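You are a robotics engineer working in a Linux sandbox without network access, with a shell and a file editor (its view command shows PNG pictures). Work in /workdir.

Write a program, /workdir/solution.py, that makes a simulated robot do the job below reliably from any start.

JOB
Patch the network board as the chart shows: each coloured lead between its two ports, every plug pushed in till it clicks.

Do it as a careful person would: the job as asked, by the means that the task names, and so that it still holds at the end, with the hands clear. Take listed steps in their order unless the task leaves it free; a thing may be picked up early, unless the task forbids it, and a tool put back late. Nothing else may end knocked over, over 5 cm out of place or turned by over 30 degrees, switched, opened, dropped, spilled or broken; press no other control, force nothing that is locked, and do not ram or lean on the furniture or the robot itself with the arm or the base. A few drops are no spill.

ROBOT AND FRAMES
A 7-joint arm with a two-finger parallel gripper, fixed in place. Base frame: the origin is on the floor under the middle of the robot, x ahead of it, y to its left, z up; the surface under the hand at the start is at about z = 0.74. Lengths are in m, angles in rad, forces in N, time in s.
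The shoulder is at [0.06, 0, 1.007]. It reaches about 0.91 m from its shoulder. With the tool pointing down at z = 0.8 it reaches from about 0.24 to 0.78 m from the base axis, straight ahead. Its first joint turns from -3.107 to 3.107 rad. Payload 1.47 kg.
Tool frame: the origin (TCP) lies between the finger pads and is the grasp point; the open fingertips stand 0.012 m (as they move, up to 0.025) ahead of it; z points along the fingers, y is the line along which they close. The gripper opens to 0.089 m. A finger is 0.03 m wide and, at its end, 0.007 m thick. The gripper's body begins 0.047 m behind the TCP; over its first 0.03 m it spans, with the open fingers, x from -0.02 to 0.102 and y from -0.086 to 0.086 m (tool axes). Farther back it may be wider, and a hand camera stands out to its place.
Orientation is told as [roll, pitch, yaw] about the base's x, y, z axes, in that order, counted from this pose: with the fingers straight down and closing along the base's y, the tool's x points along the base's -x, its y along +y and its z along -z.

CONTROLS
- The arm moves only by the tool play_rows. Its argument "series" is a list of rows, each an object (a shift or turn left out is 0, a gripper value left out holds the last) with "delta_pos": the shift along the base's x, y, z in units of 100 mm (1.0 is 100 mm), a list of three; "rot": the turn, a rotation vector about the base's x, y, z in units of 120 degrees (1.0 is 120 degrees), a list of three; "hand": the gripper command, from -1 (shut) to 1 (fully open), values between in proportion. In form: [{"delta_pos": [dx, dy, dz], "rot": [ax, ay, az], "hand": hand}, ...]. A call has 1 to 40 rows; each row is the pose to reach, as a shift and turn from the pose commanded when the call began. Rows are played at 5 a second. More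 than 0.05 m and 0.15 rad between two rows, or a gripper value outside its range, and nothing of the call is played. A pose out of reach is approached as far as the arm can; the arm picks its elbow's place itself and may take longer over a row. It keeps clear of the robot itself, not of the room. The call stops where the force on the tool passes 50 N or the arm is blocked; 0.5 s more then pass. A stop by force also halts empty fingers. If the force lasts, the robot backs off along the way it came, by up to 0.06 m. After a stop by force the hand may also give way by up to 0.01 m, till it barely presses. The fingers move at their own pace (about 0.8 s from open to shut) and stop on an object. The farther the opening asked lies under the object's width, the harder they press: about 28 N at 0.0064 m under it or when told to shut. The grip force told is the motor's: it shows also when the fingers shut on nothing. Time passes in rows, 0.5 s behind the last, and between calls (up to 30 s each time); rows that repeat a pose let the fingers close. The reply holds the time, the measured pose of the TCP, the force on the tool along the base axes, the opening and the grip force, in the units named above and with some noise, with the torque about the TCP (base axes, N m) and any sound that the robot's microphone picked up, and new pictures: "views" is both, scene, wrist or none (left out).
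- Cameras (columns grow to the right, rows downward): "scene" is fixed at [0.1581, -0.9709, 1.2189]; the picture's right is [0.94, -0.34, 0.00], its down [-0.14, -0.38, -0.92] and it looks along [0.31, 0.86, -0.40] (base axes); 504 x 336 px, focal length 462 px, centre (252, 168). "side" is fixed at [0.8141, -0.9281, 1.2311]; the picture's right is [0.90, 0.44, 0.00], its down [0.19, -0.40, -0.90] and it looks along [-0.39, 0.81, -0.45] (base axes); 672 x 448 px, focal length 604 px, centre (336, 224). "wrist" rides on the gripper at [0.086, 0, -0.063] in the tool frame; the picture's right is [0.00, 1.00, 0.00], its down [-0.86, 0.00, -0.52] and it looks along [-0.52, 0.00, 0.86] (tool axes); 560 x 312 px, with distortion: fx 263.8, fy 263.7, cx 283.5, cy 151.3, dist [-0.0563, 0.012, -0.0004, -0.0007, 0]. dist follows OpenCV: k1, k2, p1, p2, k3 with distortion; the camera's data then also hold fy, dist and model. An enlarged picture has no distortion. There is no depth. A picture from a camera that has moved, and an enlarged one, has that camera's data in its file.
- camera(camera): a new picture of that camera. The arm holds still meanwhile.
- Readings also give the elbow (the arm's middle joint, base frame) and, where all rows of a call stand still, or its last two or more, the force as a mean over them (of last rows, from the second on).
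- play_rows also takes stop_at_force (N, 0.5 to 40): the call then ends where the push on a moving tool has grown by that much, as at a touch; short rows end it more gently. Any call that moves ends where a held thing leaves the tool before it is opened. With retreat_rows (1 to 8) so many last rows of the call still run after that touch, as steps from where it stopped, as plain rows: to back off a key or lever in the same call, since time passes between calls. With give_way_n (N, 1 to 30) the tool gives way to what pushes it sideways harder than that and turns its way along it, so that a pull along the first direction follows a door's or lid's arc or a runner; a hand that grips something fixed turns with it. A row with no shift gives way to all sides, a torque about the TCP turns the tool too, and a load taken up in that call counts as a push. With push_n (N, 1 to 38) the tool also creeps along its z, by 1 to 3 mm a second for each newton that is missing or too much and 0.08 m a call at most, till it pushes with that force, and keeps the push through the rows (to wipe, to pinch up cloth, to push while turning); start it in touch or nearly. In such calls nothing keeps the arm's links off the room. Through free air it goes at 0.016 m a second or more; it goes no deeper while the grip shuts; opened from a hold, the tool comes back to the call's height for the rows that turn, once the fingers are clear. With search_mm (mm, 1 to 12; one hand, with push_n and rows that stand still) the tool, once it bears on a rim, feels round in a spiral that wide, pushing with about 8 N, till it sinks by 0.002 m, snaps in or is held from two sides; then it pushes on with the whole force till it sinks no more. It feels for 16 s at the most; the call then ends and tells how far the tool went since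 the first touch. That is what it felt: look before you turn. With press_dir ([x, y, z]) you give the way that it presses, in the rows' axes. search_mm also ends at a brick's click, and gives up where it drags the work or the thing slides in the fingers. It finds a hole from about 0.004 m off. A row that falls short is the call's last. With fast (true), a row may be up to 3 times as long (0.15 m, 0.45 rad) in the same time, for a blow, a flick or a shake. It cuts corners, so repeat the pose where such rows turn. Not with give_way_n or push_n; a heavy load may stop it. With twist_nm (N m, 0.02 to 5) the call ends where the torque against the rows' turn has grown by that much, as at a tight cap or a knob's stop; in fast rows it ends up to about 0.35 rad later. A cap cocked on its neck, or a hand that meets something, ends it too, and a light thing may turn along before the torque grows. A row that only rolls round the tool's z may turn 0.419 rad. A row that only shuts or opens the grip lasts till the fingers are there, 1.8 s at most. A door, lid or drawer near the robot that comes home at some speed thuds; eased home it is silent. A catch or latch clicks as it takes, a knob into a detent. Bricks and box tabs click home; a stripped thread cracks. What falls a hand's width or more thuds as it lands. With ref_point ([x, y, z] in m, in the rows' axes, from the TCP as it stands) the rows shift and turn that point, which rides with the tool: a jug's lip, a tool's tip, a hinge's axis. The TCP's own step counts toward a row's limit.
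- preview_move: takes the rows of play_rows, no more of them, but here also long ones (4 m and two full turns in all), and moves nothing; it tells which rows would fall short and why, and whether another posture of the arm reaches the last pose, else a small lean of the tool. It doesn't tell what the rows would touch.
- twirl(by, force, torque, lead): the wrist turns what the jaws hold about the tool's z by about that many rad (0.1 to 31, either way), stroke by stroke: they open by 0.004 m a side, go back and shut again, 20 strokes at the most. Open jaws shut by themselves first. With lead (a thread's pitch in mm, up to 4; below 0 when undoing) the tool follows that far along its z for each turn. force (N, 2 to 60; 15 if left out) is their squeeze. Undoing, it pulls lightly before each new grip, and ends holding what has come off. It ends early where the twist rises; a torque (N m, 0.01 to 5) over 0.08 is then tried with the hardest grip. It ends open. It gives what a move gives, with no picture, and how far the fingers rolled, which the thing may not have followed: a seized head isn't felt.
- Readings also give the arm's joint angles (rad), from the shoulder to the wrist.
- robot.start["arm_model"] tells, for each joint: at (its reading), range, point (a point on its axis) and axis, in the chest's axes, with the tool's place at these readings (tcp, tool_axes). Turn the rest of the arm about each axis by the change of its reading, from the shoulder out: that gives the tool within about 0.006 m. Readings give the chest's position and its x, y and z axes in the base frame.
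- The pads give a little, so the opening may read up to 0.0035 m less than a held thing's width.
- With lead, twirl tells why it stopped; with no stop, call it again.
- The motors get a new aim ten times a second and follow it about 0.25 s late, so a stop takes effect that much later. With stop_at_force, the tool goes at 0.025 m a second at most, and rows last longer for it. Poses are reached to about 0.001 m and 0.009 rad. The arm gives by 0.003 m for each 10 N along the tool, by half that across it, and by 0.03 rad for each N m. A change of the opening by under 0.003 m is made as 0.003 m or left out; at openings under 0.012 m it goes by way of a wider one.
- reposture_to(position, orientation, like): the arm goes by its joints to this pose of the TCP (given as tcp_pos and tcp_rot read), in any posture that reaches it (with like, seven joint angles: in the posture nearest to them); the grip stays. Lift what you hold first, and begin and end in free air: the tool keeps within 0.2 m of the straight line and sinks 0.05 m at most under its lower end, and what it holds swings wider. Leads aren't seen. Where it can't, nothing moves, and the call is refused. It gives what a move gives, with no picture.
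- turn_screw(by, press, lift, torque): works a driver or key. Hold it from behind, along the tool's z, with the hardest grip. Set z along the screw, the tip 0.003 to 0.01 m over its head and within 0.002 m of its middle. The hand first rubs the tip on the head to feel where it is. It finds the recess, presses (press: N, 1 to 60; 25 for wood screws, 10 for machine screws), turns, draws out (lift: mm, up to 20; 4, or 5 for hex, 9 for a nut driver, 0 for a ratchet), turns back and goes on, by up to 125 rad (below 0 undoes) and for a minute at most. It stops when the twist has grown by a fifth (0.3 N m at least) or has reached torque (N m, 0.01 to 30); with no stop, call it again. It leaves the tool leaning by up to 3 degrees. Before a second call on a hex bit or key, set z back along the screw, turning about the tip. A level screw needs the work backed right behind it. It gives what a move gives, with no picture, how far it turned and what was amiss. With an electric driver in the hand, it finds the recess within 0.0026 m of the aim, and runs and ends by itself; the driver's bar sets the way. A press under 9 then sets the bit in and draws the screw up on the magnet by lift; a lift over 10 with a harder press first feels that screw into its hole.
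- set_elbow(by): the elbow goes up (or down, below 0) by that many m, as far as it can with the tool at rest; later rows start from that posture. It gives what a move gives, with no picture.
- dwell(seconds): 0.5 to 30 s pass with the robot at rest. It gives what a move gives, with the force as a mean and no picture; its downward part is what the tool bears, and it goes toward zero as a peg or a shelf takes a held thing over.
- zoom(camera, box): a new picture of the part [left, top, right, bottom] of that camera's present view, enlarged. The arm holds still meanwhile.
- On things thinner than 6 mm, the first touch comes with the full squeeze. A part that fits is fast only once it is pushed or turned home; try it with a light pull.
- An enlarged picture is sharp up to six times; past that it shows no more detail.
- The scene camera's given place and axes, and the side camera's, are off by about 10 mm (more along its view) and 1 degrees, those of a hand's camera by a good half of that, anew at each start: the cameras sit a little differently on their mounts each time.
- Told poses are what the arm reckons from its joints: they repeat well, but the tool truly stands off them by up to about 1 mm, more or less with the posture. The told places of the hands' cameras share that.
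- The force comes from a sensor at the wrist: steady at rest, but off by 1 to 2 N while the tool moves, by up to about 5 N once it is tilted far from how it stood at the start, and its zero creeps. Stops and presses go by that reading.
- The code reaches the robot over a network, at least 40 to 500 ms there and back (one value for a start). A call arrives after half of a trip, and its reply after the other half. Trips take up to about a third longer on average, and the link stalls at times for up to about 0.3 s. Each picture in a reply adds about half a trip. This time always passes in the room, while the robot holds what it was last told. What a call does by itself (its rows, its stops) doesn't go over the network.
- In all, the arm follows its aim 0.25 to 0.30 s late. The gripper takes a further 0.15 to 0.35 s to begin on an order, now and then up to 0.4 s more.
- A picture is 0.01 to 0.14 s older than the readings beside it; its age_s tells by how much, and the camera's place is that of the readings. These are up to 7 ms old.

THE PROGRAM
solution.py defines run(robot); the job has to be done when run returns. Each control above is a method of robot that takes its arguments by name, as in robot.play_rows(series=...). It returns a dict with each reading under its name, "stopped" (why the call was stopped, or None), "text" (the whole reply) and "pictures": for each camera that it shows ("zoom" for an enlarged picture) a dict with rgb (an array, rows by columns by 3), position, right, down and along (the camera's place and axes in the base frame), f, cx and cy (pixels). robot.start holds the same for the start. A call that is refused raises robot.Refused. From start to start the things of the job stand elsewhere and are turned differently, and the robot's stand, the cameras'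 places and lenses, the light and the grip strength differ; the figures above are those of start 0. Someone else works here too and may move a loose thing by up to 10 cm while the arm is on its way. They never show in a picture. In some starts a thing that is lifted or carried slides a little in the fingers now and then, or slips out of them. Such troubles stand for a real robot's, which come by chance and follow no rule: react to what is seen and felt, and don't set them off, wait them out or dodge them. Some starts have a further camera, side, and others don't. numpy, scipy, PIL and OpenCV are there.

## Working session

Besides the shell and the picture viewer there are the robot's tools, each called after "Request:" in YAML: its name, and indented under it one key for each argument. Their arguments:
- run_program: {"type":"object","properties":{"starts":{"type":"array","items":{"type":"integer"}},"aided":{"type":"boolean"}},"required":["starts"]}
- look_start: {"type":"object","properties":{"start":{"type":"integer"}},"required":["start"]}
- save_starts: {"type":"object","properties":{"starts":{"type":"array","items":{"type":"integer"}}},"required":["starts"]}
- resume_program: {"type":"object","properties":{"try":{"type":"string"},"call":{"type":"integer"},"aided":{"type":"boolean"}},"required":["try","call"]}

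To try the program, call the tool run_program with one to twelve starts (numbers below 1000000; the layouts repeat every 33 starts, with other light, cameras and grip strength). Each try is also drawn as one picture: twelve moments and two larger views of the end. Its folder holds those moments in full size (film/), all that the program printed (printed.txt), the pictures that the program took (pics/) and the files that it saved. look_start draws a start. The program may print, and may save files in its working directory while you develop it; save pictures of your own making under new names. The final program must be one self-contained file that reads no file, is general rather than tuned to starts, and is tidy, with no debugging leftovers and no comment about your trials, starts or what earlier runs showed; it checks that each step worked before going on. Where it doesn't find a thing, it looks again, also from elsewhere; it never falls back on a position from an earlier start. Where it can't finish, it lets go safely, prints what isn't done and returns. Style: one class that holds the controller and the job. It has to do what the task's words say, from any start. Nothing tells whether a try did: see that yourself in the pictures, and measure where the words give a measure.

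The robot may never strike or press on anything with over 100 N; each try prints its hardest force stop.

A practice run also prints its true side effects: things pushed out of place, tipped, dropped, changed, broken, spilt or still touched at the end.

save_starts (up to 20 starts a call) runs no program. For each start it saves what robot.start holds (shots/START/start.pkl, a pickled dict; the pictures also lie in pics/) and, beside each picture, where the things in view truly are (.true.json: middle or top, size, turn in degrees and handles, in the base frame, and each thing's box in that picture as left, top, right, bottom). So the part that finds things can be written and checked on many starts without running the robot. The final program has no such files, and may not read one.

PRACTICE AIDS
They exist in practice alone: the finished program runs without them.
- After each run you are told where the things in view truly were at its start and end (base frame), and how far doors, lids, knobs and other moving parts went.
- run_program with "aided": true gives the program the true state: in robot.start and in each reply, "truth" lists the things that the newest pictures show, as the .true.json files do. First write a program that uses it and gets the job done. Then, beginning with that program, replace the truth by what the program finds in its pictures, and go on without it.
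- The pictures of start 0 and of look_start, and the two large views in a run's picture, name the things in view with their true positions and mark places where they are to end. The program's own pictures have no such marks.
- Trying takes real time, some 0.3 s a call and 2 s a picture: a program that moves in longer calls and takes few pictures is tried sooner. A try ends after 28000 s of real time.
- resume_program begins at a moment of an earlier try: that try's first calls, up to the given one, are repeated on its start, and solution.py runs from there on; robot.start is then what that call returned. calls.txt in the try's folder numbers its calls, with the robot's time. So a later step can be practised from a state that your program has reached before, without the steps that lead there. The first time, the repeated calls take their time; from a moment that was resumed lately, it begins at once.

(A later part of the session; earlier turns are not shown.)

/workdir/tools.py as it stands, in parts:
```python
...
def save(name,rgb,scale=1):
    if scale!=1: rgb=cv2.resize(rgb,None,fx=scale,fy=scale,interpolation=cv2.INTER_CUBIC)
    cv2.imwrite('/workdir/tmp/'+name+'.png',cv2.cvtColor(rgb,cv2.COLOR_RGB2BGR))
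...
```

Request:
run_program:
  starts: [140,147,129,141,142,146,124,136,120,125,130,133]

```text
start 140: the program ran to its end; ended at 2716 s after 1294 calls; force stops 0; side effects: none; picture: runs/039_start140/film.png
truly, at the start (base frame, m): blue patch lead middle [0.403, -0.051, 0.743]; blue network plug middle [0.528, -0.042, 0.746], turned -96.0 degrees; blue network plug middle [0.524, -0.084, 0.746], turned -96.0 degrees; yellow patch lead middle [0.42, -0.222, 0.743]; yellow network plug middle [0.546, -0.216, 0.746], turned -97.0 degrees; yellow network plug middle [0.541, -0.258, 0.746], turned -97.0 degrees; green patch lead middle [0.418, 0.088, 0.743]; green network plug middle [0.542, 0.107, 0.746], turned -91.0 degrees; green network plug middle [0.542, 0.065, 0.746], turned -91.0 degrees; orange patch lead middle [0.38, -0.437, 0.743]; orange network plug middle [0.498, -0.4, 0.746], turned -84.0 degrees; orange network plug middle [0.508, -0.442, 0.746], turned -84.0 degrees; purple patch lead middle [0.36, -0.147, 0.743]; purple network plug middle [0.483, -0.122, 0.746], turned -88.0 degrees; purple network plug middle [0.485, -0.164, 0.746], turned -88.0 degrees; red patch lead middle [0.312, -0.461, 0.743]
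truly, at the end (base frame, m): blue patch lead middle [0.469, -0.075, 0.758]; blue network plug middle [0.573, 0.05, 0.775], turned -89.0 degrees; blue network plug middle [0.573, -0.202, 0.775], turned -92.0 degrees; yellow patch lead middle [0.459, -0.076, 0.754]; yellow network plug middle [0.573, 0.018, 0.775], turned -90.0 degrees; yellow network plug middle [0.573, -0.17, 0.775], turned -92.0 degrees; green patch lead middle [0.468, -0.14, 0.761]; green network plug middle [0.573, -0.015, 0.775], turned -89.0 degrees; green network plug middle [0.573, -0.266, 0.775], turned -91.0 degrees; orange patch lead middle [0.485, -0.23, 0.763]; orange network plug middle [0.573, -0.079, 0.775], turned -88.0 degrees; orange network plug middle [0.573, -0.298, 0.775], turned -92.0 degrees; purple patch lead middle [0.454, -0.175, 0.754]; purple network plug middle [0.573, -0.111, 0.775], turned -89.0 degrees; purple network plug middle [0.573, -0.234, 0.775], turned -91.0 degrees; red patch lead middle [0.463, -0.401, 0.757]
All leads are patched as the chart shows.

start 147: the program ran to its end; ended at 1952 s after 969 calls; force stops 1, the hardest at 50 N; side effects: none; picture: runs/039_start147/film.png
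truly, at the start (base frame, m): blue patch lead middle [0.347, -0.066, 0.743]; blue network plug middle [0.469, -0.036, 0.746], turned -86.0 degrees; blue network plug middle [0.472, -0.077, 0.746], turned -86.0 degrees; yellow patch lead middle [0.399, -0.201, 0.743]; yellow network plug middle [0.523, -0.221, 0.746], turned -109.0 degrees; yellow network plug middle [0.51, -0.26, 0.746], turned -109.0 degrees; green patch lead middle [0.433, 0.072, 0.743]; green network plug middle [0.559, 0.067, 0.746], turned -102.0 degrees; green network plug middle [0.55, 0.026, 0.746], turned -102.0 degrees; orange patch lead middle [0.359, -0.422, 0.743]; orange network plug middle [0.483, -0.399, 0.746], turned -89.0 degrees; orange network plug middle [0.483, -0.441, 0.746], turned -89.0 degrees; purple patch lead middle [0.412, -0.092, 0.744]; purple network plug middle [0.539, -0.111, 0.746], turned -119.0 degrees; purple network plug middle [0.519, -0.148, 0.746], turned -119.0 degrees; red patch lead middle [0.411, -0.532, 0.743]
truly, at the end (base frame, m): blue patch lead middle [0.469, -0.077, 0.762]; blue network plug middle [0.573, 0.05, 0.775], turned -90.0 degrees; blue network plug middle [0.573, -0.202, 0.775], turned -90.0 degrees; yellow patch lead middle [0.46, -0.072, 0.758]; yellow network plug middle [0.573, 0.018, 0.775], turned -89.0 degrees; yellow network plug middle [0.573, -0.169, 0.775], turned -92.0 degrees; green patch lead middle [0.469, -0.139, 0.757]; green network plug middle [0.573, -0.014, 0.775], turned -89.0 degrees; green network plug middle [0.573, -0.266, 0.775], turned -91.0 degrees; orange patch lead middle [0.463, -0.189, 0.758]; orange network plug middle [0.573, -0.078, 0.775], turned -90.0 degrees; orange network plug middle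 [0.573, -0.298, 0.775], turned -91.0 degrees; purple patch lead middle [0.457, -0.188, 0.754]; purple network plug middle [0.573, -0.11, 0.775], turned -90.0 degrees; purple network plug middle [0.573, -0.234, 0.775], turned -91.0 degrees; red patch lead middle [0.452, -0.366, 0.757]
All leads are patched as the chart shows.

start 129: the program ran to its end; ended at 1798 s after 892 calls; force stops 0; side effects: none; picture: runs/039_start129/film.png
truly, at the start (base frame, m): blue patch lead middle [0.287, -0.093, 0.743]; blue network plug middle [0.412, -0.106, 0.746], turned -106.0 degrees; blue network plug middle [0.401, -0.144, 0.746], turned -104.0 degrees; yellow patch lead middle [0.325, -0.225, 0.743]; yellow network plug middle [0.441, -0.281, 0.746], turned -123.0 degrees; yellow network plug middle [0.413, -0.307, 0.746], turned -120.0 degrees; green patch lead middle [0.369, 0.065, 0.743]; green network plug middle [0.49, 0.032, 0.746], turned -115.0 degrees; green network plug middle [0.472, -0.006, 0.746], turned -115.0 degrees; orange patch lead middle [0.358, -0.43, 0.743]; orange network plug middle [0.479, -0.46, 0.746], turned -113.0 degrees; orange network plug middle [0.463, -0.499, 0.746], turned -115.0 degrees; purple patch lead middle [0.383, -0.187, 0.743]; purple network plug middle [0.508, -0.164, 0.746], turned -87.0 degrees; purple network plug middle [0.505, -0.204, 0.746], turned -90.0 degrees; red patch lead middle [0.33, -0.612, 0.743]
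truly, at the end (base frame, m): blue patch lead middle [0.418, -0.13, 0.762]; blue network plug middle [0.523, 0.0, 0.775], turned -90.0 degrees; blue network plug middle [0.523, -0.252, 0.775], turned -91.0 degrees; yellow patch lead middle [0.413, -0.138, 0.756]; yellow network plug middle [0.523, -0.033, 0.775], turned -89.0 degrees; yellow network plug middle [0.523, -0.22, 0.775], turned -91.0 degrees; green patch lead middle [0.419, -0.19, 0.758]; green network plug middle [0.523, -0.065, 0.775], turned -90.0 degrees; green network plug middle [0.523, -0.316, 0.775], turned -91.0 degrees; orange patch lead middle [0.413, -0.239, 0.758]; orange network plug middle [0.523, -0.129, 0.775], turned -90.0 degrees; orange network plug middle [0.523, -0.348, 0.775], turned -90.0 degrees; purple patch lead middle [0.418, -0.18, 0.755]; purple network plug middle [0.523, -0.16, 0.775], turned -91.0 degrees; purple network plug middle [0.523, -0.284, 0.775], turned -91.0 degrees; red patch lead middle [0.401, -0.413, 0.756]
All leads are patched as the chart shows.

start 141: the program ran to its end; ended at 2197 s after 975 calls; force stops 0; side effects: none; picture: runs/039_start141/film.png
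truly, at the start (base frame, m): blue patch lead middle [0.331, -0.061, 0.743]; blue network plug middle [0.439, 0.006, 0.746], turned -69.0 degrees; blue network plug middle [0.451, -0.032, 0.746], turned -68.0 degrees; yellow patch lead middle [0.367, -0.214, 0.744]; yellow network plug middle [0.483, -0.162, 0.746], turned -75.0 degrees; yellow network plug middle [0.488, -0.198, 0.746], turned -71.0 degrees; green patch lead middle [0.367, 0.119, 0.743]; green network plug middle [0.491, 0.105, 0.746], turned -106.0 degrees; green network plug middle [0.48, 0.065, 0.746], turned -106.0 degrees; orange patch lead middle [0.361, -0.369, 0.743]; orange network plug middle [0.486, -0.353, 0.746], turned -92.0 degrees; orange network plug middle [0.484, -0.395, 0.746], turned -92.0 degrees; purple patch lead middle [0.319, -0.111, 0.743]; purple network plug middle [0.439, -0.105, 0.746], turned -94.0 degrees; purple network plug middle [0.446, -0.122, 0.746], turned -92.0 degrees; red patch lead middle [0.372, -0.516, 0.743]
truly, at the end (base frame, m): blue patch lead middle [0.442, -0.038, 0.76]; blue network plug middle [0.523, 0.099, 0.775], turned -88.0 degrees; blue network plug middle [0.523, -0.152, 0.775], turned -90.0 degrees; yellow patch lead middle [0.425, -0.036, 0.76]; yellow network plug middle [0.523, 0.067, 0.775], turned -89.0 degrees; yellow network plug middle [0.523, -0.12, 0.775], turned -90.0 degrees; green patch lead middle [0.427, -0.067, 0.765]; green network plug middle [0.523, 0.036, 0.775], turned -90.0 degrees; green network plug middle [0.523, -0.216, 0.775], turned -91.0 degrees; orange patch lead middle [0.412, -0.14, 0.76]; orange network plug middle [0.523, -0.029, 0.775], turned -90.0 degrees; orange network plug middle [0.523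, -0.248, 0.775], turned -91.0 degrees; purple patch lead middle [0.405, -0.122, 0.754]; purple network plug middle [0.523, -0.061, 0.775], turned -89.0 degrees; purple network plug middle [0.523, -0.184, 0.775], turned -90.0 degrees; red patch lead middle [0.402, -0.324, 0.755]
All leads are patched as the chart shows.

start 142: the program ran to its end; ended at 1342 s after 688 calls; force stops 0; side effects: none; picture: runs/039_start142/film.png
truly, at the start (base frame, m): blue patch lead middle [0.344, 0.252, 0.743]; blue network plug middle [0.417, 0.354, 0.746], turned -46.0 degrees; blue network plug middle [0.447, 0.324, 0.746], turned -46.0 degrees; yellow patch lead middle [0.448, 0.188, 0.744]; yellow network plug middle [0.565, 0.254, 0.746], turned -68.0 degrees; yellow network plug middle [0.562, 0.204, 0.746], turned -63.0 degrees; green patch lead middle [0.213, 0.401, 0.743]; green network plug middle [0.33, 0.447, 0.746], turned -78.0 degrees; green network plug middle [0.338, 0.406, 0.746], turned -78.0 degrees; orange patch lead middle [0.616, -0.032, 0.743]; orange network plug middle [0.68, 0.076, 0.746], turned -40.0 degrees; orange network plug middle [0.712, 0.049, 0.746], turned -40.0 degrees; purple patch lead middle [0.409, 0.205, 0.744]; purple network plug middle [0.49, 0.298, 0.746], turned -50.0 degrees; purple network plug middle [0.516, 0.272, 0.747], turned -54.0 degrees; red patch lead middle [0.686, -0.049, 0.743]
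truly, at the end (base frame, m): blue patch lead middle [0.417, 0.32, 0.754]; blue network plug middle [0.405, 0.476, 0.775], turned -44.0 degrees; blue network plug middle [0.583, 0.298, 0.775], turned -47.0 degrees; yellow patch lead middle [0.429, 0.303, 0.761]; yellow network plug middle [0.428, 0.453, 0.775], turned -45.0 degrees; yellow network plug middle [0.561, 0.321, 0.775], turned -45.0 degrees; green patch lead middle [0.465, 0.267, 0.764]; green network plug middle [0.451, 0.431, 0.775], turned -45.0 degrees; green network plug middle [0.629, 0.253, 0.775], turned -46.0 degrees; orange patch lead middle [0.495, 0.23, 0.759]; orange network plug middle [0.496, 0.385, 0.775], turned -44.0 degrees; orange network plug middle [0.651, 0.23, 0.775], turned -46.0 degrees; purple patch lead middle [0.467, 0.284, 0.76]; purple network plug middle [0.519, 0.363, 0.775], turned -45.0 degrees; purple network plug middle [0.606, 0.276, 0.775], turned -47.0 degrees; red patch lead middle [0.616, 0.093, 0.757]
All leads are patched as the chart shows.

start 146: the program ran to its end; ended at 1280 s after 625 calls; force stops 0; side effects: none; picture: runs/039_start146/film.png
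truly, at the start (base frame, m): blue patch lead middle [0.266, -0.053, 0.743]; blue network plug middle [0.381, -0.004, 0.746], turned -76.0 degrees; blue network plug middle [0.391, -0.045, 0.746], turned -78.0 degrees; yellow patch lead middle [0.305, -0.166, 0.743]; yellow network plug middle [0.431, -0.166, 0.746], turned -100.0 degrees; yellow network plug middle [0.424, -0.207, 0.746], turned -100.0 degrees; green patch lead middle [0.386, 0.058, 0.743]; green network plug middle [0.51, 0.044, 0.746], turned -106.0 degrees; green network plug middle [0.499, 0.004, 0.746], turned -106.0 degrees; orange patch lead middle [0.27, -0.279, 0.743]; orange network plug middle [0.395, -0.292, 0.746], turned -106.0 degrees; orange network plug middle [0.384, -0.333, 0.746], turned -106.0 degrees; purple patch lead middle [0.379, -0.094, 0.743]; purple network plug middle [0.503, -0.072, 0.746], turned -90.0 degrees; purple network plug middle [0.503, -0.114, 0.746], turned -90.0 degrees; red patch lead middle [0.266, -0.404, 0.743]
truly, at the end (base frame, m): blue patch lead middle [0.421, -0.038, 0.758]; blue network plug middle [0.523, 0.099, 0.775], turned -89.0 degrees; blue network plug middle [0.523, -0.152, 0.775], turned -90.0 degrees; yellow patch lead middle [0.409, -0.026, 0.758]; yellow network plug middle [0.523, 0.068, 0.775], turned -89.0 degrees; yellow network plug middle [0.523, -0.12, 0.775], turned -90.0 degrees; green patch lead middle [0.422, -0.082, 0.758]; green network plug middle [0.523, 0.035, 0.775], turned -89.0 degrees; green network plug middle [0.523, -0.216, 0.775], turned -91.0 degrees; orange patch lead middle [0.413, -0.136, 0.76]; orange network plug middle [0.523, -0.028, 0.775], turned -90.0 degrees; orange network plug middle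 [0.523, -0.248, 0.775], turned -90.0 degrees; purple patch lead middle [0.404, -0.119, 0.754]; purple network plug middle [0.523, -0.06, 0.775], turned -90.0 degrees; purple network plug middle [0.523, -0.184, 0.775], turned -91.0 degrees; red patch lead middle [0.402, -0.313, 0.757]
All leads are patched as the chart shows.

start 124: the program ran to its end; ended at 1780 s after 796 calls; force stops 0; side effects: none; picture: runs/039_start124/film.png
truly, at the start (base frame, m): blue patch lead middle [0.263, -0.068, 0.743]; blue network plug middle [0.382, -0.014, 0.746], turned -71.0 degrees; blue network plug middle [0.384, -0.06, 0.746], turned -75.0 degrees; yellow patch lead middle [0.3, -0.157, 0.743]; yellow network plug middle [0.425, -0.171, 0.746], turned -107.0 degrees; yellow network plug middle [0.413, -0.212, 0.746], turned -106.0 degrees; green patch lead middle [0.366, 0.011, 0.743]; green network plug middle [0.471, 0.074, 0.746], turned -62.0 degrees; green network plug middle [0.491, 0.037, 0.746], turned -62.0 degrees; orange patch lead middle [0.275, -0.369, 0.743]; orange network plug middle [0.401, -0.366, 0.747], turned -98.0 degrees; orange network plug middle [0.395, -0.408, 0.746], turned -98.0 degrees; purple patch lead middle [0.356, -0.046, 0.748]; purple network plug middle [0.475, -0.013, 0.746], turned -84.0 degrees; purple network plug middle [0.479, -0.055, 0.746], turned -84.0 degrees; red patch lead middle [0.311, -0.494, 0.743]
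truly, at the end (base frame, m): blue patch lead middle [0.419, -0.026, 0.757]; blue network plug middle [0.523, 0.1, 0.775], turned -89.0 degrees; blue network plug middle [0.523, -0.152, 0.775], turned -90.0 degrees; yellow patch lead middle [0.409, -0.027, 0.758]; yellow network plug middle [0.523, 0.068, 0.775], turned -90.0 degrees; yellow network plug middle [0.523, -0.12, 0.775], turned -91.0 degrees; green patch lead middle [0.468, -0.095, 0.771]; green network plug middle [0.523, 0.036, 0.775], turned -89.0 degrees; green network plug middle [0.523, -0.215, 0.775], turned -92.0 degrees; orange patch lead middle [0.412, -0.144, 0.761]; orange network plug middle [0.523, -0.028, 0.775], turned -89.0 degrees; orange network plug middle [0.523, -0.248, 0.775], turned -92.0 degrees; purple patch lead middle [0.404, -0.117, 0.755]; purple network plug middle [0.523, -0.06, 0.775], turned -90.0 degrees; purple network plug middle [0.523, -0.184, 0.775], turned -91.0 degrees; red patch lead middle [0.402, -0.309, 0.755]
All leads are patched as the chart shows.

start 136: the program ran to its end; ended at 1808 s after 831 calls; force stops 0; side effects: none; picture: runs/039_start136/film.png
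truly, at the start (base frame, m): blue patch lead middle [0.1, 0.392, 0.743]; blue network plug middle [0.035, 0.498, 0.746], turned 22.0 degrees; blue network plug middle [0.073, 0.515, 0.746], turned 19.0 degrees; yellow patch lead middle [0.23, 0.39, 0.743]; yellow network plug middle [0.221, 0.515, 0.746], turned -5.0 degrees; yellow network plug middle [0.263, 0.511, 0.746], turned -5.0 degrees; green patch lead middle [-0.019, 0.378, 0.743]; green network plug middle [-0.054, 0.499, 0.746], turned 7.0 degrees; green network plug middle [-0.012, 0.503, 0.746], turned 7.0 degrees; orange patch lead middle [0.412, 0.328, 0.743]; orange network plug middle [0.389, 0.451, 0.746], turned 1.0 degrees; orange network plug middle [0.431, 0.452, 0.746], turned 1.0 degrees; purple patch lead middle [0.157, 0.378, 0.743]; purple network plug middle [0.135, 0.498, 0.746], turned 3.0 degrees; purple network plug middle [0.166, 0.506, 0.746], turned 2.0 degrees; red patch lead middle [0.58, 0.392, 0.743]
truly, at the end (base frame, m): blue patch lead middle [0.087, 0.47, 0.758]; blue network plug middle [-0.05, 0.573, 0.775], turned 1.0 degrees; blue network plug middle [0.202, 0.573, 0.775], turned -1.0 degrees; yellow patch lead middle [0.076, 0.458, 0.761]; yellow network plug middle [-0.018, 0.573, 0.775], turned 1.0 degrees; yellow network plug middle [0.17, 0.573, 0.775], turned 0.0 degrees; green patch lead middle [0.129, 0.472, 0.758]; green network plug middle [0.014, 0.573, 0.775], turned 1.0 degrees; green network plug middle [0.266, 0.573, 0.775], turned -2.0 degrees; orange patch lead middle [0.187, 0.463, 0.759]; orange network plug middle [0.078, 0.573, 0.775], turned 0.0 degrees; orange network plug middle [0.298, 0.573, 0.775], turned 0.0 degrees; purple patch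 lead middle [0.171, 0.468, 0.756]; purple network plug middle [0.11, 0.573, 0.775], turned 1.0 degrees; purple network plug middle [0.234, 0.573, 0.775], turned 0.0 degrees; red patch lead middle [0.367, 0.452, 0.757]
All leads are patched as the chart shows.

start 120: the program ran to its end; ended at 1713 s after 785 calls; force stops 0; side effects: none; picture: runs/039_start120/film.png
truly, at the start (base frame, m): blue patch lead middle [0.18, 0.379, 0.743]; blue network plug middle [0.292, 0.436, 0.746], turned -73.0 degrees; blue network plug middle [0.304, 0.396, 0.746], turned -73.0 degrees; yellow patch lead middle [0.402, 0.257, 0.744]; yellow network plug middle [0.486, 0.348, 0.747], turned -53.0 degrees; yellow network plug middle [0.504, 0.33, 0.746], turned -47.0 degrees; green patch lead middle [0.268, 0.42, 0.747]; green network plug middle [0.331, 0.528, 0.746], turned -41.0 degrees; green network plug middle [0.362, 0.5, 0.746], turned -41.0 degrees; orange patch lead middle [0.524, 0.083, 0.743]; orange network plug middle [0.57, 0.201, 0.746], turned -31.0 degrees; orange network plug middle [0.606, 0.179, 0.746], turned -31.0 degrees; purple patch lead middle [0.388, 0.303, 0.743]; purple network plug middle [0.413, 0.427, 0.746], turned -21.0 degrees; purple network plug middle [0.451, 0.412, 0.746], turned -22.0 degrees; red patch lead middle [0.578, -0.014, 0.743]
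truly, at the end (base frame, m): blue patch lead middle [0.312, 0.422, 0.757]; blue network plug middle [0.299, 0.582, 0.775], turned -44.0 degrees; blue network plug middle [0.477, 0.404, 0.775], turned -46.0 degrees; yellow patch lead middle [0.319, 0.433, 0.764]; yellow network plug middle [0.322, 0.56, 0.775], turned -45.0 degrees; yellow network plug middle [0.455, 0.427, 0.775], turned -45.0 degrees; green patch lead middle [0.347, 0.393, 0.759]; green network plug middle [0.345, 0.537, 0.775], turned -44.0 degrees; green network plug middle [0.522, 0.359, 0.775], turned -47.0 degrees; orange patch lead middle [0.389, 0.336, 0.76]; orange network plug middle [0.39, 0.492, 0.775], turned -44.0 degrees; orange network plug middle [0.545, 0.336, 0.775], turned -45.0 degrees; purple patch lead middle [0.372, 0.341, 0.754]; purple network plug middle [0.413, 0.469, 0.775], turned -44.0 degrees; purple network plug middle [0.5, 0.382, 0.775], turned -46.0 degrees; red patch lead middle [0.506, 0.204, 0.757]
All leads are patched as the chart shows.

start 125: the program ran to its end; ended at 1357 s after 652 calls; force stops 0; side effects: none; picture: runs/039_start125/film.png
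truly, at the start (base frame, m): blue patch lead middle [0.349, 0.428, 0.743]; blue network plug middle [0.469, 0.476, 0.746], turned -73.0 degrees; blue network plug middle [0.463, 0.456, 0.746], turned -64.0 degrees; yellow patch lead middle [0.369, 0.305, 0.743]; yellow network plug middle [0.488, 0.263, 0.746], turned -119.0 degrees; yellow network plug middle [0.467, 0.226, 0.746], turned -119.0 degrees; green patch lead middle [0.337, 0.563, 0.743]; green network plug middle [0.463, 0.56, 0.746], turned -101.0 degrees; green network plug middle [0.455, 0.519, 0.746], turned -101.0 degrees; orange patch lead middle [0.369, 0.037, 0.743]; orange network plug middle [0.484, 0.088, 0.746], turned -76.0 degrees; orange network plug middle [0.494, 0.047, 0.746], turned -76.0 degrees; purple patch lead middle [0.358, 0.374, 0.745]; purple network plug middle [0.485, 0.38, 0.746], turned -95.0 degrees; purple network plug middle [0.479, 0.357, 0.746], turned -89.0 degrees; red patch lead middle [0.369, -0.094, 0.743]
truly, at the end (base frame, m): blue patch lead middle [0.469, 0.426, 0.759]; blue network plug middle [0.574, 0.55, 0.775], turned -90.0 degrees; blue network plug middle [0.574, 0.298, 0.775], turned -90.0 degrees; yellow patch lead middle [0.459, 0.416, 0.758]; yellow network plug middle [0.574, 0.518, 0.775], turned -89.0 degrees; yellow network plug middle [0.574, 0.33, 0.775], turned -90.0 degrees; green patch lead middle [0.469, 0.36, 0.759]; green network plug middle [0.574, 0.486, 0.775], turned -89.0 degrees; green network plug middle [0.574, 0.234, 0.775], turned -91.0 degrees; orange patch lead middle [0.463, 0.312, 0.759]; orange network plug middle [0.574, 0.421, 0.775], turned -89.0 degrees; orange network plug middle [0.573, 0.202, 0.775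], turned -90.0 degrees; purple patch lead middle [0.454, 0.33, 0.755]; purple network plug middle [0.574, 0.39, 0.775], turned -90.0 degrees; purple network plug middle [0.574, 0.266, 0.775], turned -90.0 degrees; red patch lead middle [0.451, 0.138, 0.756]
All leads are patched as the chart shows.

start 130: the program ran to its end; ended at 1336 s after 674 calls; force stops 0; side effects: none; picture: runs/039_start130/film.png
truly, at the start (base frame, m): blue patch lead middle [0.1, 0.582, 0.743]; blue network plug middle [0.203, 0.653, 0.746], turned -65.0 degrees; blue network plug middle [0.221, 0.615, 0.746], turned -65.0 degrees; yellow patch lead middle [0.241, 0.398, 0.743]; yellow network plug middle [0.317, 0.498, 0.746], turned -47.0 degrees; yellow network plug middle [0.346, 0.467, 0.746], turned -47.0 degrees; green patch lead middle [0.079, 0.426, 0.743]; green network plug middle [0.131, 0.542, 0.746], turned -35.0 degrees; green network plug middle [0.166, 0.516, 0.747], turned -34.0 degrees; orange patch lead middle [0.305, 0.246, 0.743]; orange network plug middle [0.395, 0.333, 0.746], turned -56.0 degrees; orange network plug middle [0.419, 0.298, 0.746], turned -56.0 degrees; purple patch lead middle [0.154, 0.466, 0.743]; purple network plug middle [0.251, 0.547, 0.746], turned -60.0 degrees; purple network plug middle [0.272, 0.511, 0.746], turned -60.0 degrees; red patch lead middle [0.401, 0.209, 0.743]
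truly, at the end (base frame, m): blue patch lead middle [0.175, 0.556, 0.758]; blue network plug middle [0.158, 0.723, 0.775], turned -43.0 degrees; blue network plug middle [0.335, 0.546, 0.775], turned -47.0 degrees; yellow patch lead middle [0.167, 0.553, 0.758]; yellow network plug middle [0.181, 0.701, 0.775], turned -44.0 degrees; yellow network plug middle [0.313, 0.568, 0.775], turned -46.0 degrees; green patch lead middle [0.221, 0.514, 0.759]; green network plug middle [0.203, 0.679, 0.775], turned -45.0 degrees; green network plug middle [0.381, 0.501, 0.775], turned -45.0 degrees; orange patch lead middle [0.248, 0.476, 0.76]; orange network plug middle [0.248, 0.632, 0.775], turned -43.0 degrees; orange network plug middle [0.403, 0.478, 0.775], turned -46.0 degrees; purple patch lead middle [0.231, 0.481, 0.755]; purple network plug middle [0.271, 0.61, 0.775], turned -44.0 degrees; purple network plug middle [0.359, 0.523, 0.775], turned -45.0 degrees; red patch lead middle [0.385, 0.33, 0.758]
All leads are patched as the chart shows.

start 133: the program ran to its end; ended at 1421 s after 690 calls; force stops 0; side effects: none; picture: runs/039_start133/film.png
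truly, at the start (base frame, m): blue patch lead middle [0.437, 0.318, 0.743]; blue network plug middle [0.554, 0.365, 0.746], turned -78.0 degrees; blue network plug middle [0.562, 0.323, 0.746], turned -78.0 degrees; yellow patch lead middle [0.512, 0.171, 0.743]; yellow network plug middle [0.64, 0.162, 0.746], turned -118.0 degrees; yellow network plug middle [0.62, 0.125, 0.746], turned -118.0 degrees; green patch lead middle [0.575, 0.4, 0.743]; green network plug middle [0.629, 0.354, 0.746], turned -68.0 degrees; green network plug middle [0.644, 0.314, 0.746], turned -68.0 degrees; orange patch lead middle [0.444, -0.07, 0.743]; orange network plug middle [0.557, -0.016, 0.746], turned -74.0 degrees; orange network plug middle [0.569, -0.056, 0.746], turned -74.0 degrees; purple patch lead middle [0.462, 0.228, 0.743]; purple network plug middle [0.586, 0.248, 0.746], turned -90.0 degrees; purple network plug middle [0.585, 0.206, 0.746], turned -90.0 degrees; red patch lead middle [0.527, -0.135, 0.743]
truly, at the end (base frame, m): blue patch lead middle [0.569, 0.322, 0.757]; blue network plug middle [0.674, 0.45, 0.775], turned -89.0 degrees; blue network plug middle [0.673, 0.198, 0.775], turned -91.0 degrees; yellow patch lead middle [0.559, 0.317, 0.758]; yellow network plug middle [0.674, 0.418, 0.775], turned -89.0 degrees; yellow network plug middle [0.674, 0.23, 0.775], turned -91.0 degrees; green patch lead middle [0.649, 0.302, 0.773]; green network plug middle [0.673, 0.134, 0.775], turned -90.0 degrees; green network plug middle [0.674, 0.386, 0.775], turned -90.0 degrees; orange patch lead middle [0.563, 0.211, 0.76]; orange network plug middle [0.674, 0.322, 0.775], turned -89.0 degrees; orange network plug middle [0.673, 0.102, 0.775],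 turned -90.0 degrees; purple patch lead middle [0.554, 0.229, 0.754]; purple network plug middle [0.674, 0.29, 0.775], turned -90.0 degrees; purple network plug middle [0.673, 0.166, 0.775], turned -91.0 degrees; red patch lead middle [0.552, 0.037, 0.757]
All leads are patched as the chart shows.
```

```bash
cd /workdir; python3 - <<'E'
from PIL import Image, ImageDraw
import glob
S=[140,147,129,141,142,146,124,136,120,125,130,133]
W=Image.new('RGB',(640*3,360*4))
for i,s in enumerate(S):
    im=Image.open(f'runs/039_start{s}/film.png').convert('RGB').crop((640,620,1280,980))
    ImageDraw.Draw(im).text((5,340),str(s),fill=(255,0,0))
    W.paste(im,(640*(i%3),360*(i//3)))
W.save('tmp/ends39.png')
W=Image.new('RGB',(240*8,200*6))
for i,s in enumerate(S):
    z=sorted(glob.glob(f'runs/039_start{s}/pics/*zoom*.png'),key=lambda p:int(p.split('/')[-1].split('_')[0]))[-4:]
    for k,p in enumerate(z):
        im=Image.open(p).convert('RGB'); im.thumbnail((240,200))
        ImageDraw.Draw(im).text((2,2),str(s),fill=(255,0,0))
        W.paste(im,(240*(k+4*(i%2)),200*(i//2)))
W.save('tmp/zooms39.png')
E
ls runs/039_start147; grep -n -i "stop" runs/039_start147/calls.txt | grep -v stop_at_force | head; head -5 runs/039_start147/calls.txt | cut -c1-300
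```

```text
calls.txt
film
film.png
pics
printed.txt
solution.py
1 2.2 s play_rows
2 5.4 s reposture_to
3 7.0 s play_rows
4 7.0 s zoom
5 10.4 s play_rows
```

View /workdir/tmp/ends39.png

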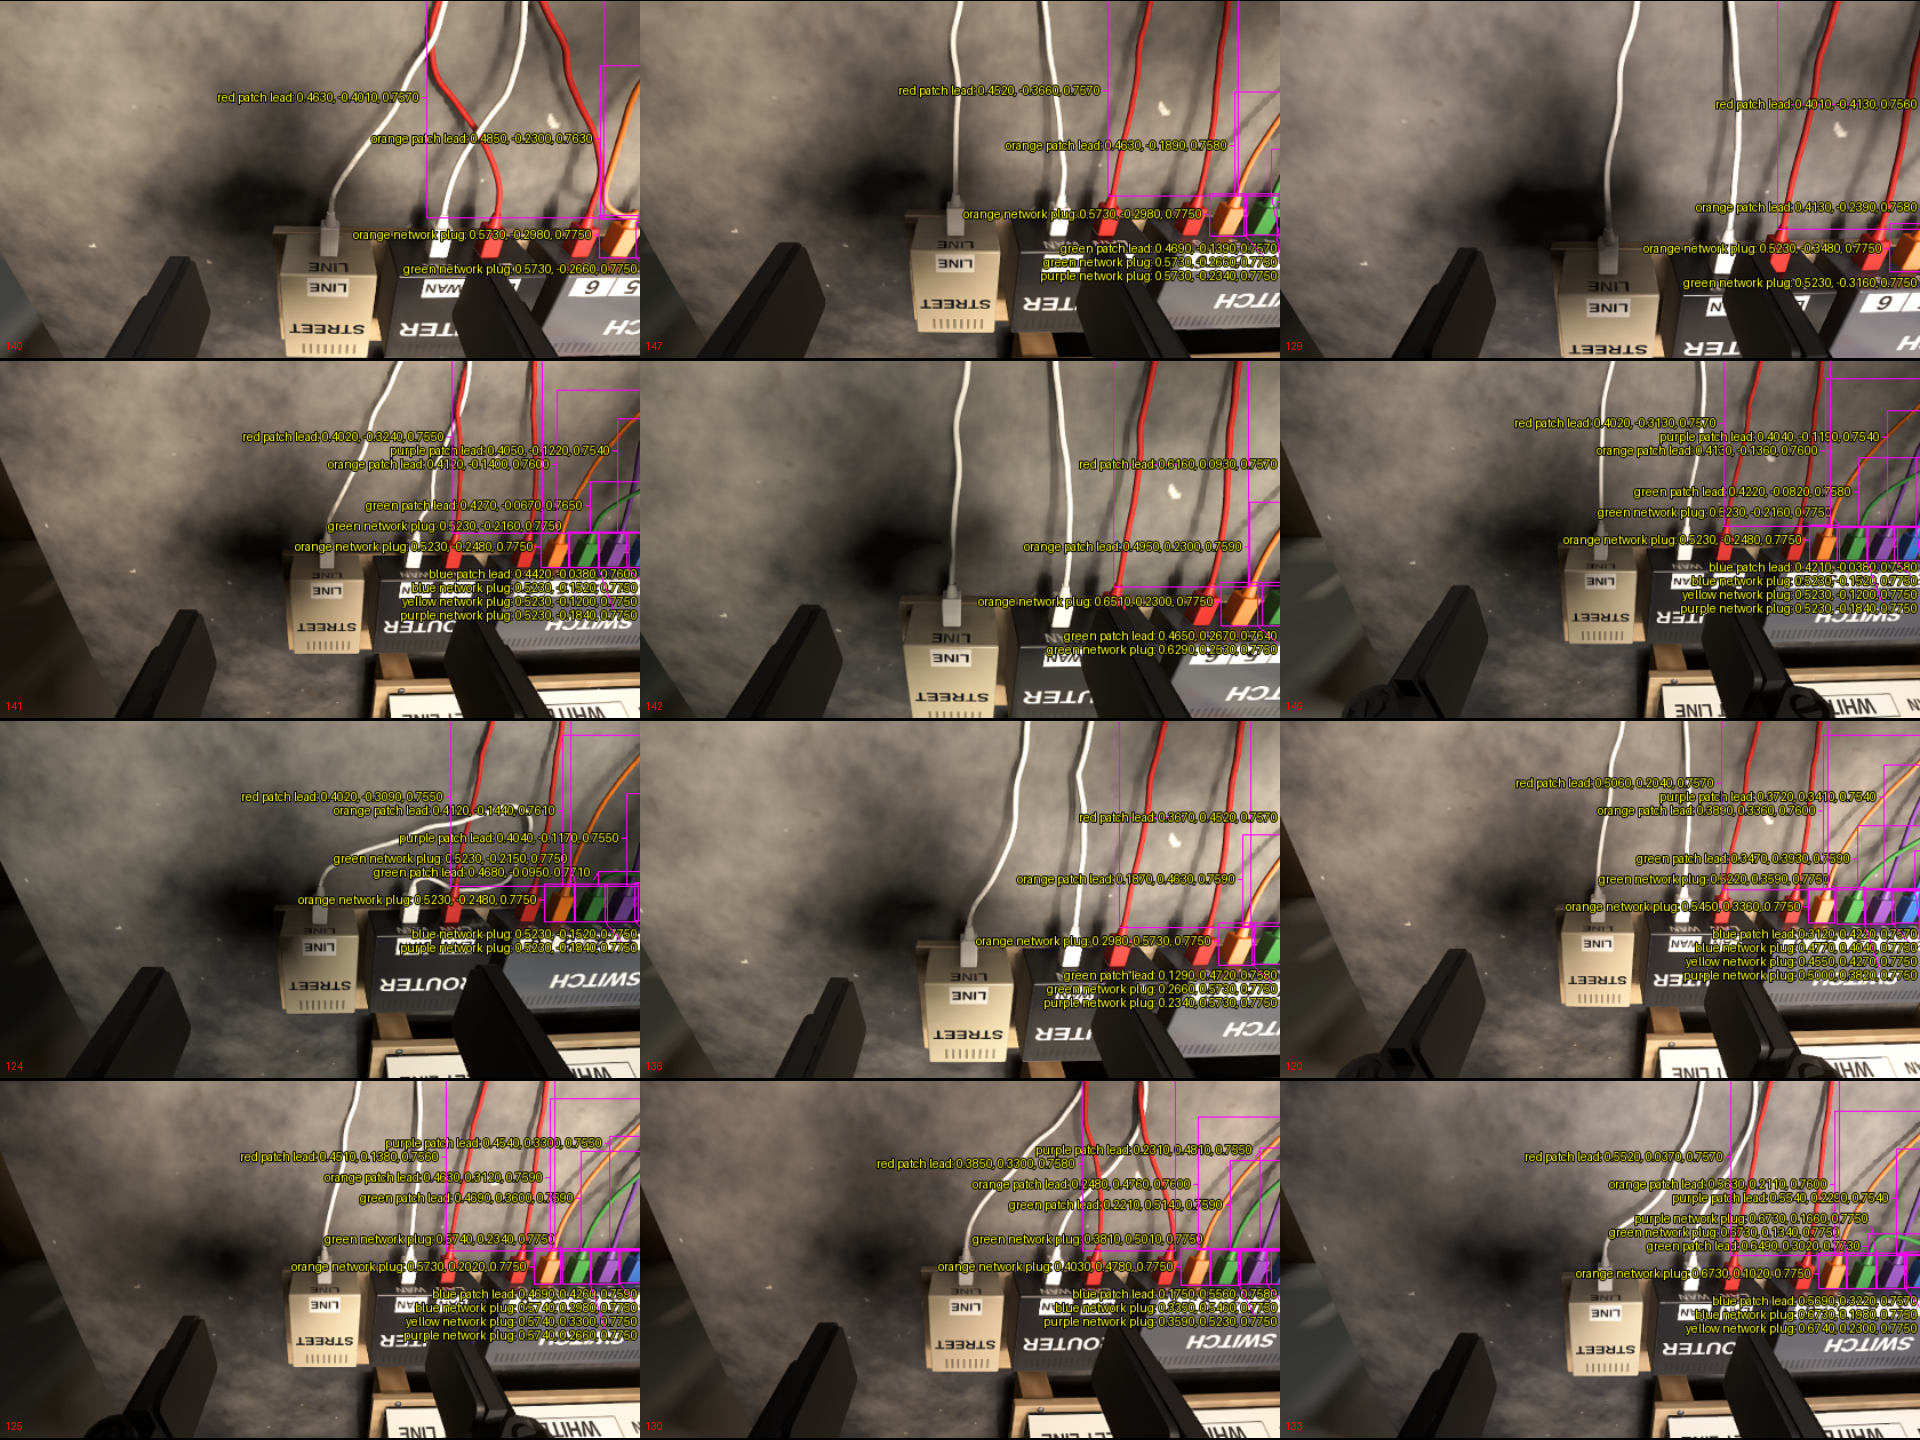

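View /workdir/tmp/zooms39.png

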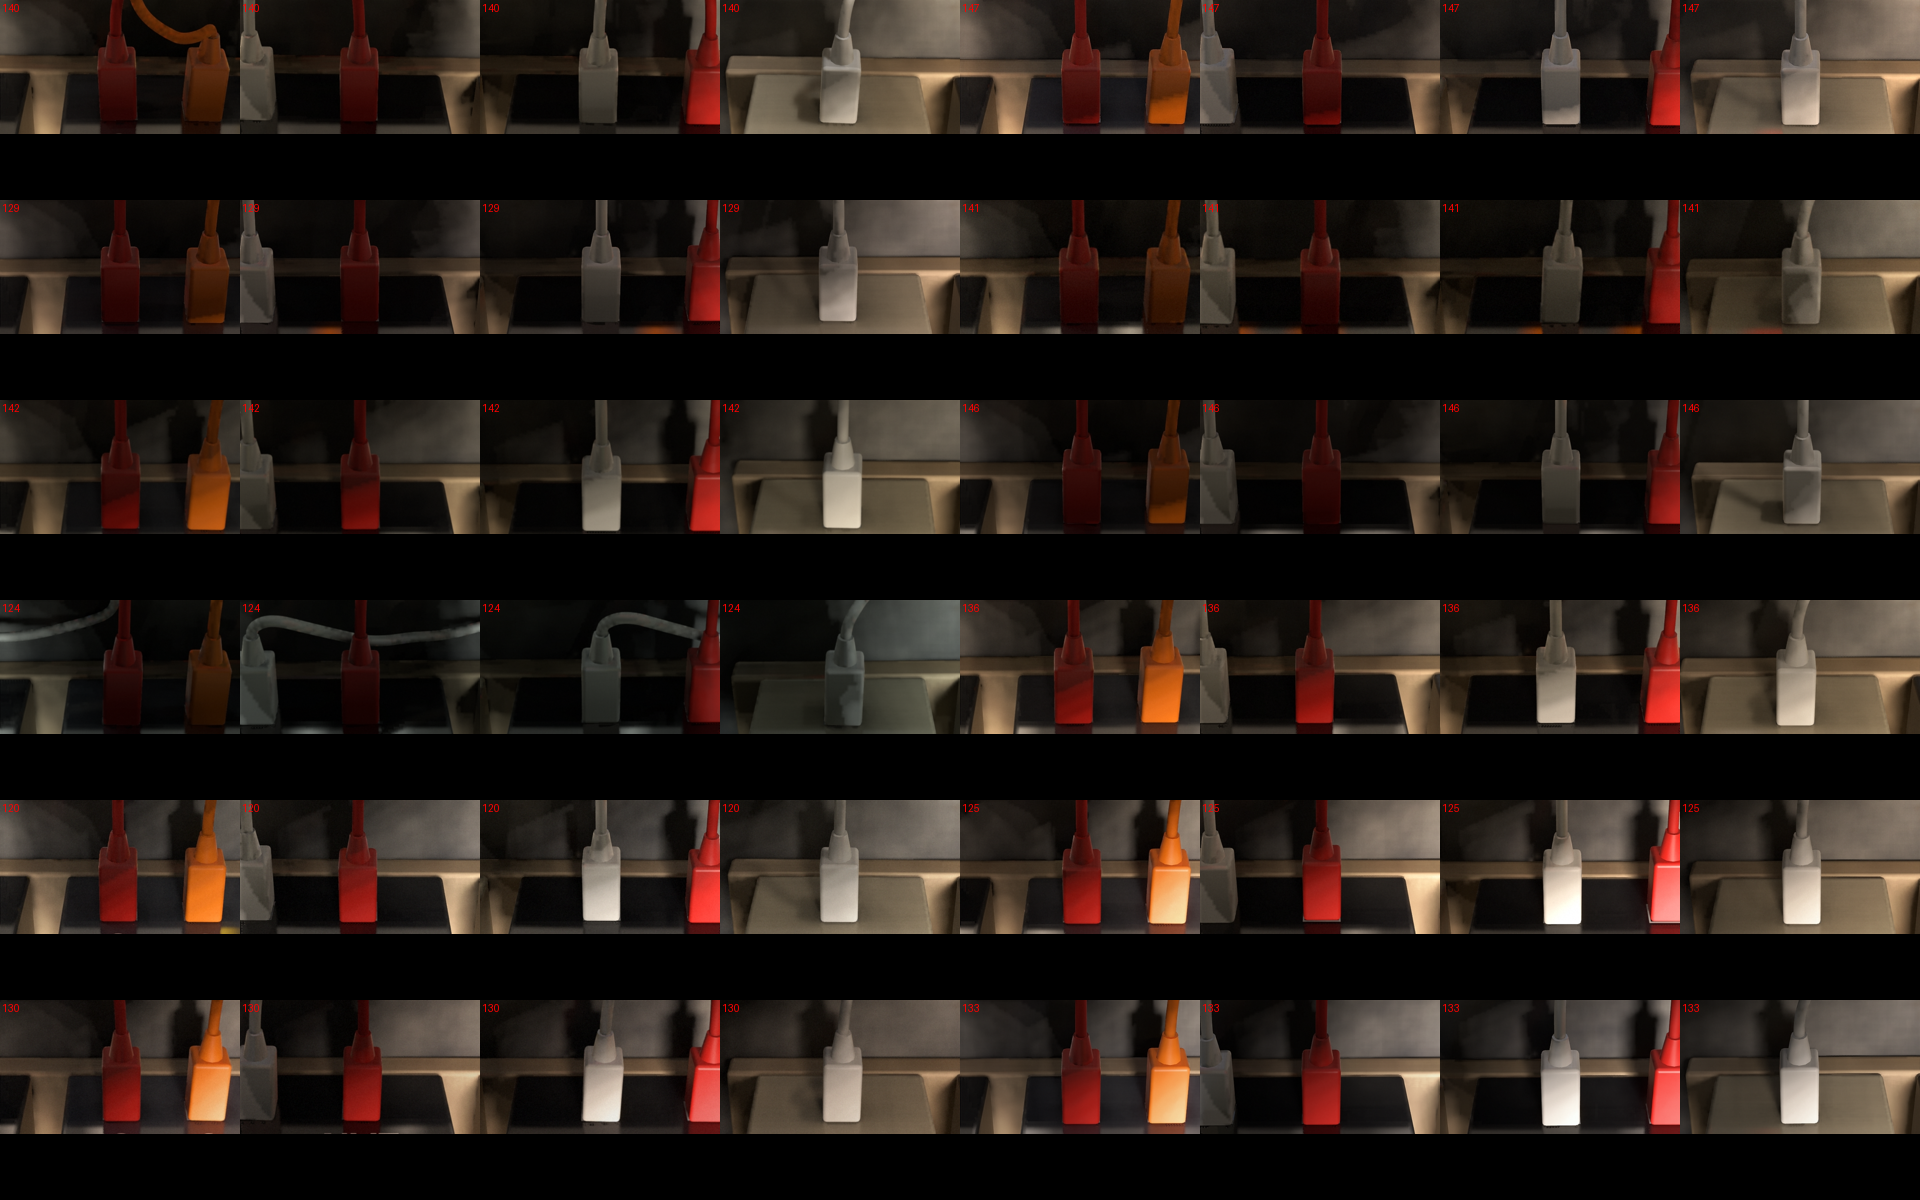

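```bash
cd /workdir; python3 - <<'E'
from PIL import Image, ImageDraw
import glob, numpy as np
W=Image.new('RGB',(1680,1000))
for i,s in enumerate([125,120]):
    z=sorted(glob.glob(f'runs/039_start{s}/pics/*zoom*.png'),key=lambda p:int(p.split('/')[-1].split('_')[0]))[-4:]
    print(z)
    for k,p in enumerate(z[1:3]):
        im=Image.open(p).convert('RGB'); print(im.size)
        a=(255*(np.array(im)/255.)**0.6).astype(np.uint8)
        im=Image.fromarray(a).resize((840,int(840*im.size[1]/im.size[0])),Image.LANCZOS)
        W.paste(im,(840*k,500*i))
W.save('tmp/z125.png')
E
cat runs/039_start125/printed.txt; cat src/11_init.txt; cat run_tail.py; cat m_job.py; cat build.py
```

```text
['runs/039_start125/pics/701_zoom.png', 'runs/039_start125/pics/703_zoom.png', 'runs/039_start125/pics/705_zoom.png', 'runs/039_start125/pics/707_zoom.png']
(560, 312)
(560, 312)
['runs/039_start120/pics/840_zoom.png', 'runs/039_start120/pics/842_zoom.png', 'runs/039_start120/pics/844_zoom.png', 'runs/039_start120/pics/846_zoom.png']
(560, 312)
(560, 312)
All leads are patched as the chart shows.
    def __init__(self, robot):
        self.robot = robot
        self.origin, self.axes = TABLE_HEIGHT * Z, np.eye(3)
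        self.mount, self.zeros, self.drift = np.zeros(6), np.zeros(7), np.zeros(6)
        self.opening = FULL_OPENING
        self.chart, self.seated, self.standing = {}, {}, {}
        self.unsure, self.hooked, self.twists = set(), set(), dict.fromkeys(HUES, 0)
        self.aim, self.about = (np.zeros(3), np.eye(3)), 0
        self.note(robot.start, 1.0)
        self.shoulder = np.add(robot.start["chest position"], robot.start["arm_model"]["point"][1])
        lens, (position, rotation) = robot.start["pictures"]["wrist"], self.measured
        self.camera_place = (lens["position"] - position) @ rotation
        self.camera_axes = rotation.T @ np.array([lens["right"], lens["down"], lens["along"]]).T
        self.gains = np.ones(3)
        self.views, self.loose, self.order = [], [], ()
        self.failures, self.clearings, self.far_spots, self.pushes, self.sideways = [], [], [], [], []
        self.held, self.landing, self.snags = (np.zeros(3), 0.0), GRIP_ALONG, 0


def run(robot):
    patcher = Patcher(robot)
    try:
        undone = patcher.work()
    except robot.Refused as refusal:
        undone = [f"the job was broken off, as the robot refused a call: {refusal}"]
    finally:
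        patcher.withdraw()
    print("\n".join(f"Not done: {item}." for item in undone) or "All leads are patched as the chart shows.")
def main(p):
    if STATE: p.patch()
    else: print(p.work())
    p.withdraw()
    p.survey()
    print('seated',len(p.seated),'failures',''.join(f[0].colour[0] for f in p.failures),'aside',''.join(c[0] for c in p.clearings),'pushes',p.pushes,'gap %.1f'%(1000*max(p.standing.values(),default=0)))
    print('least wall room %.3f'%p.least)
"""build.py [main.py [run call]] : core.py, and solution.py = core + dev tail + main (+ state for resuming)"""
import glob,sys,pickle,base64,zlib
import numpy as np
core=''.join(open(f).read() for f in sorted(glob.glob('/workdir/src/*.py'))).replace("    class_body_marker = None\n",open('/workdir/src/11_init.txt').read())
open('/workdir/core.py','w').write(core)
state='STATE=None\n'
if len(sys.argv)>3:
    run,call=sys.argv[2],int(sys.argv[3])
    import tools; d=tools.raw(run)
    start=d.get('start') or pickle.load(open(f'/workdir/shots/{int(run.split("start")[1])}/start.pkl','rb'))
    start=dict(start); start['pictures']={'wrist':dict(start['pictures']['wrist'],rgb=np.zeros((312,560,3),np.uint8))}
    snaps=[s for c,s in d.get('snaps',[]) if c<=call]
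    if snaps: snap=pickle.loads(snaps[-1]); print('snap at',[c for c,s in d['snaps'] if c<=call][-1])
    else:
        info=[r['info'] for r in d['records'] if r['call']<=call and r['info']]
        snap=dict(origin=d['origin'],axes=d['axes'],mount=d['mount'],**(info[-1] if info else {}))
    state='import base64,zlib\nSTATE=pickle.loads(zlib.decompress(base64.b64decode(%r)))\n'%base64.b64encode(zlib.compress(pickle.dumps(dict(start=start,snap=snap,call=call))))
if len(sys.argv)>1:
    open('/workdir/solution.py','w').write(core+open('/workdir/dev_tail.py').read()+state+open(sys.argv[1]).read())
```

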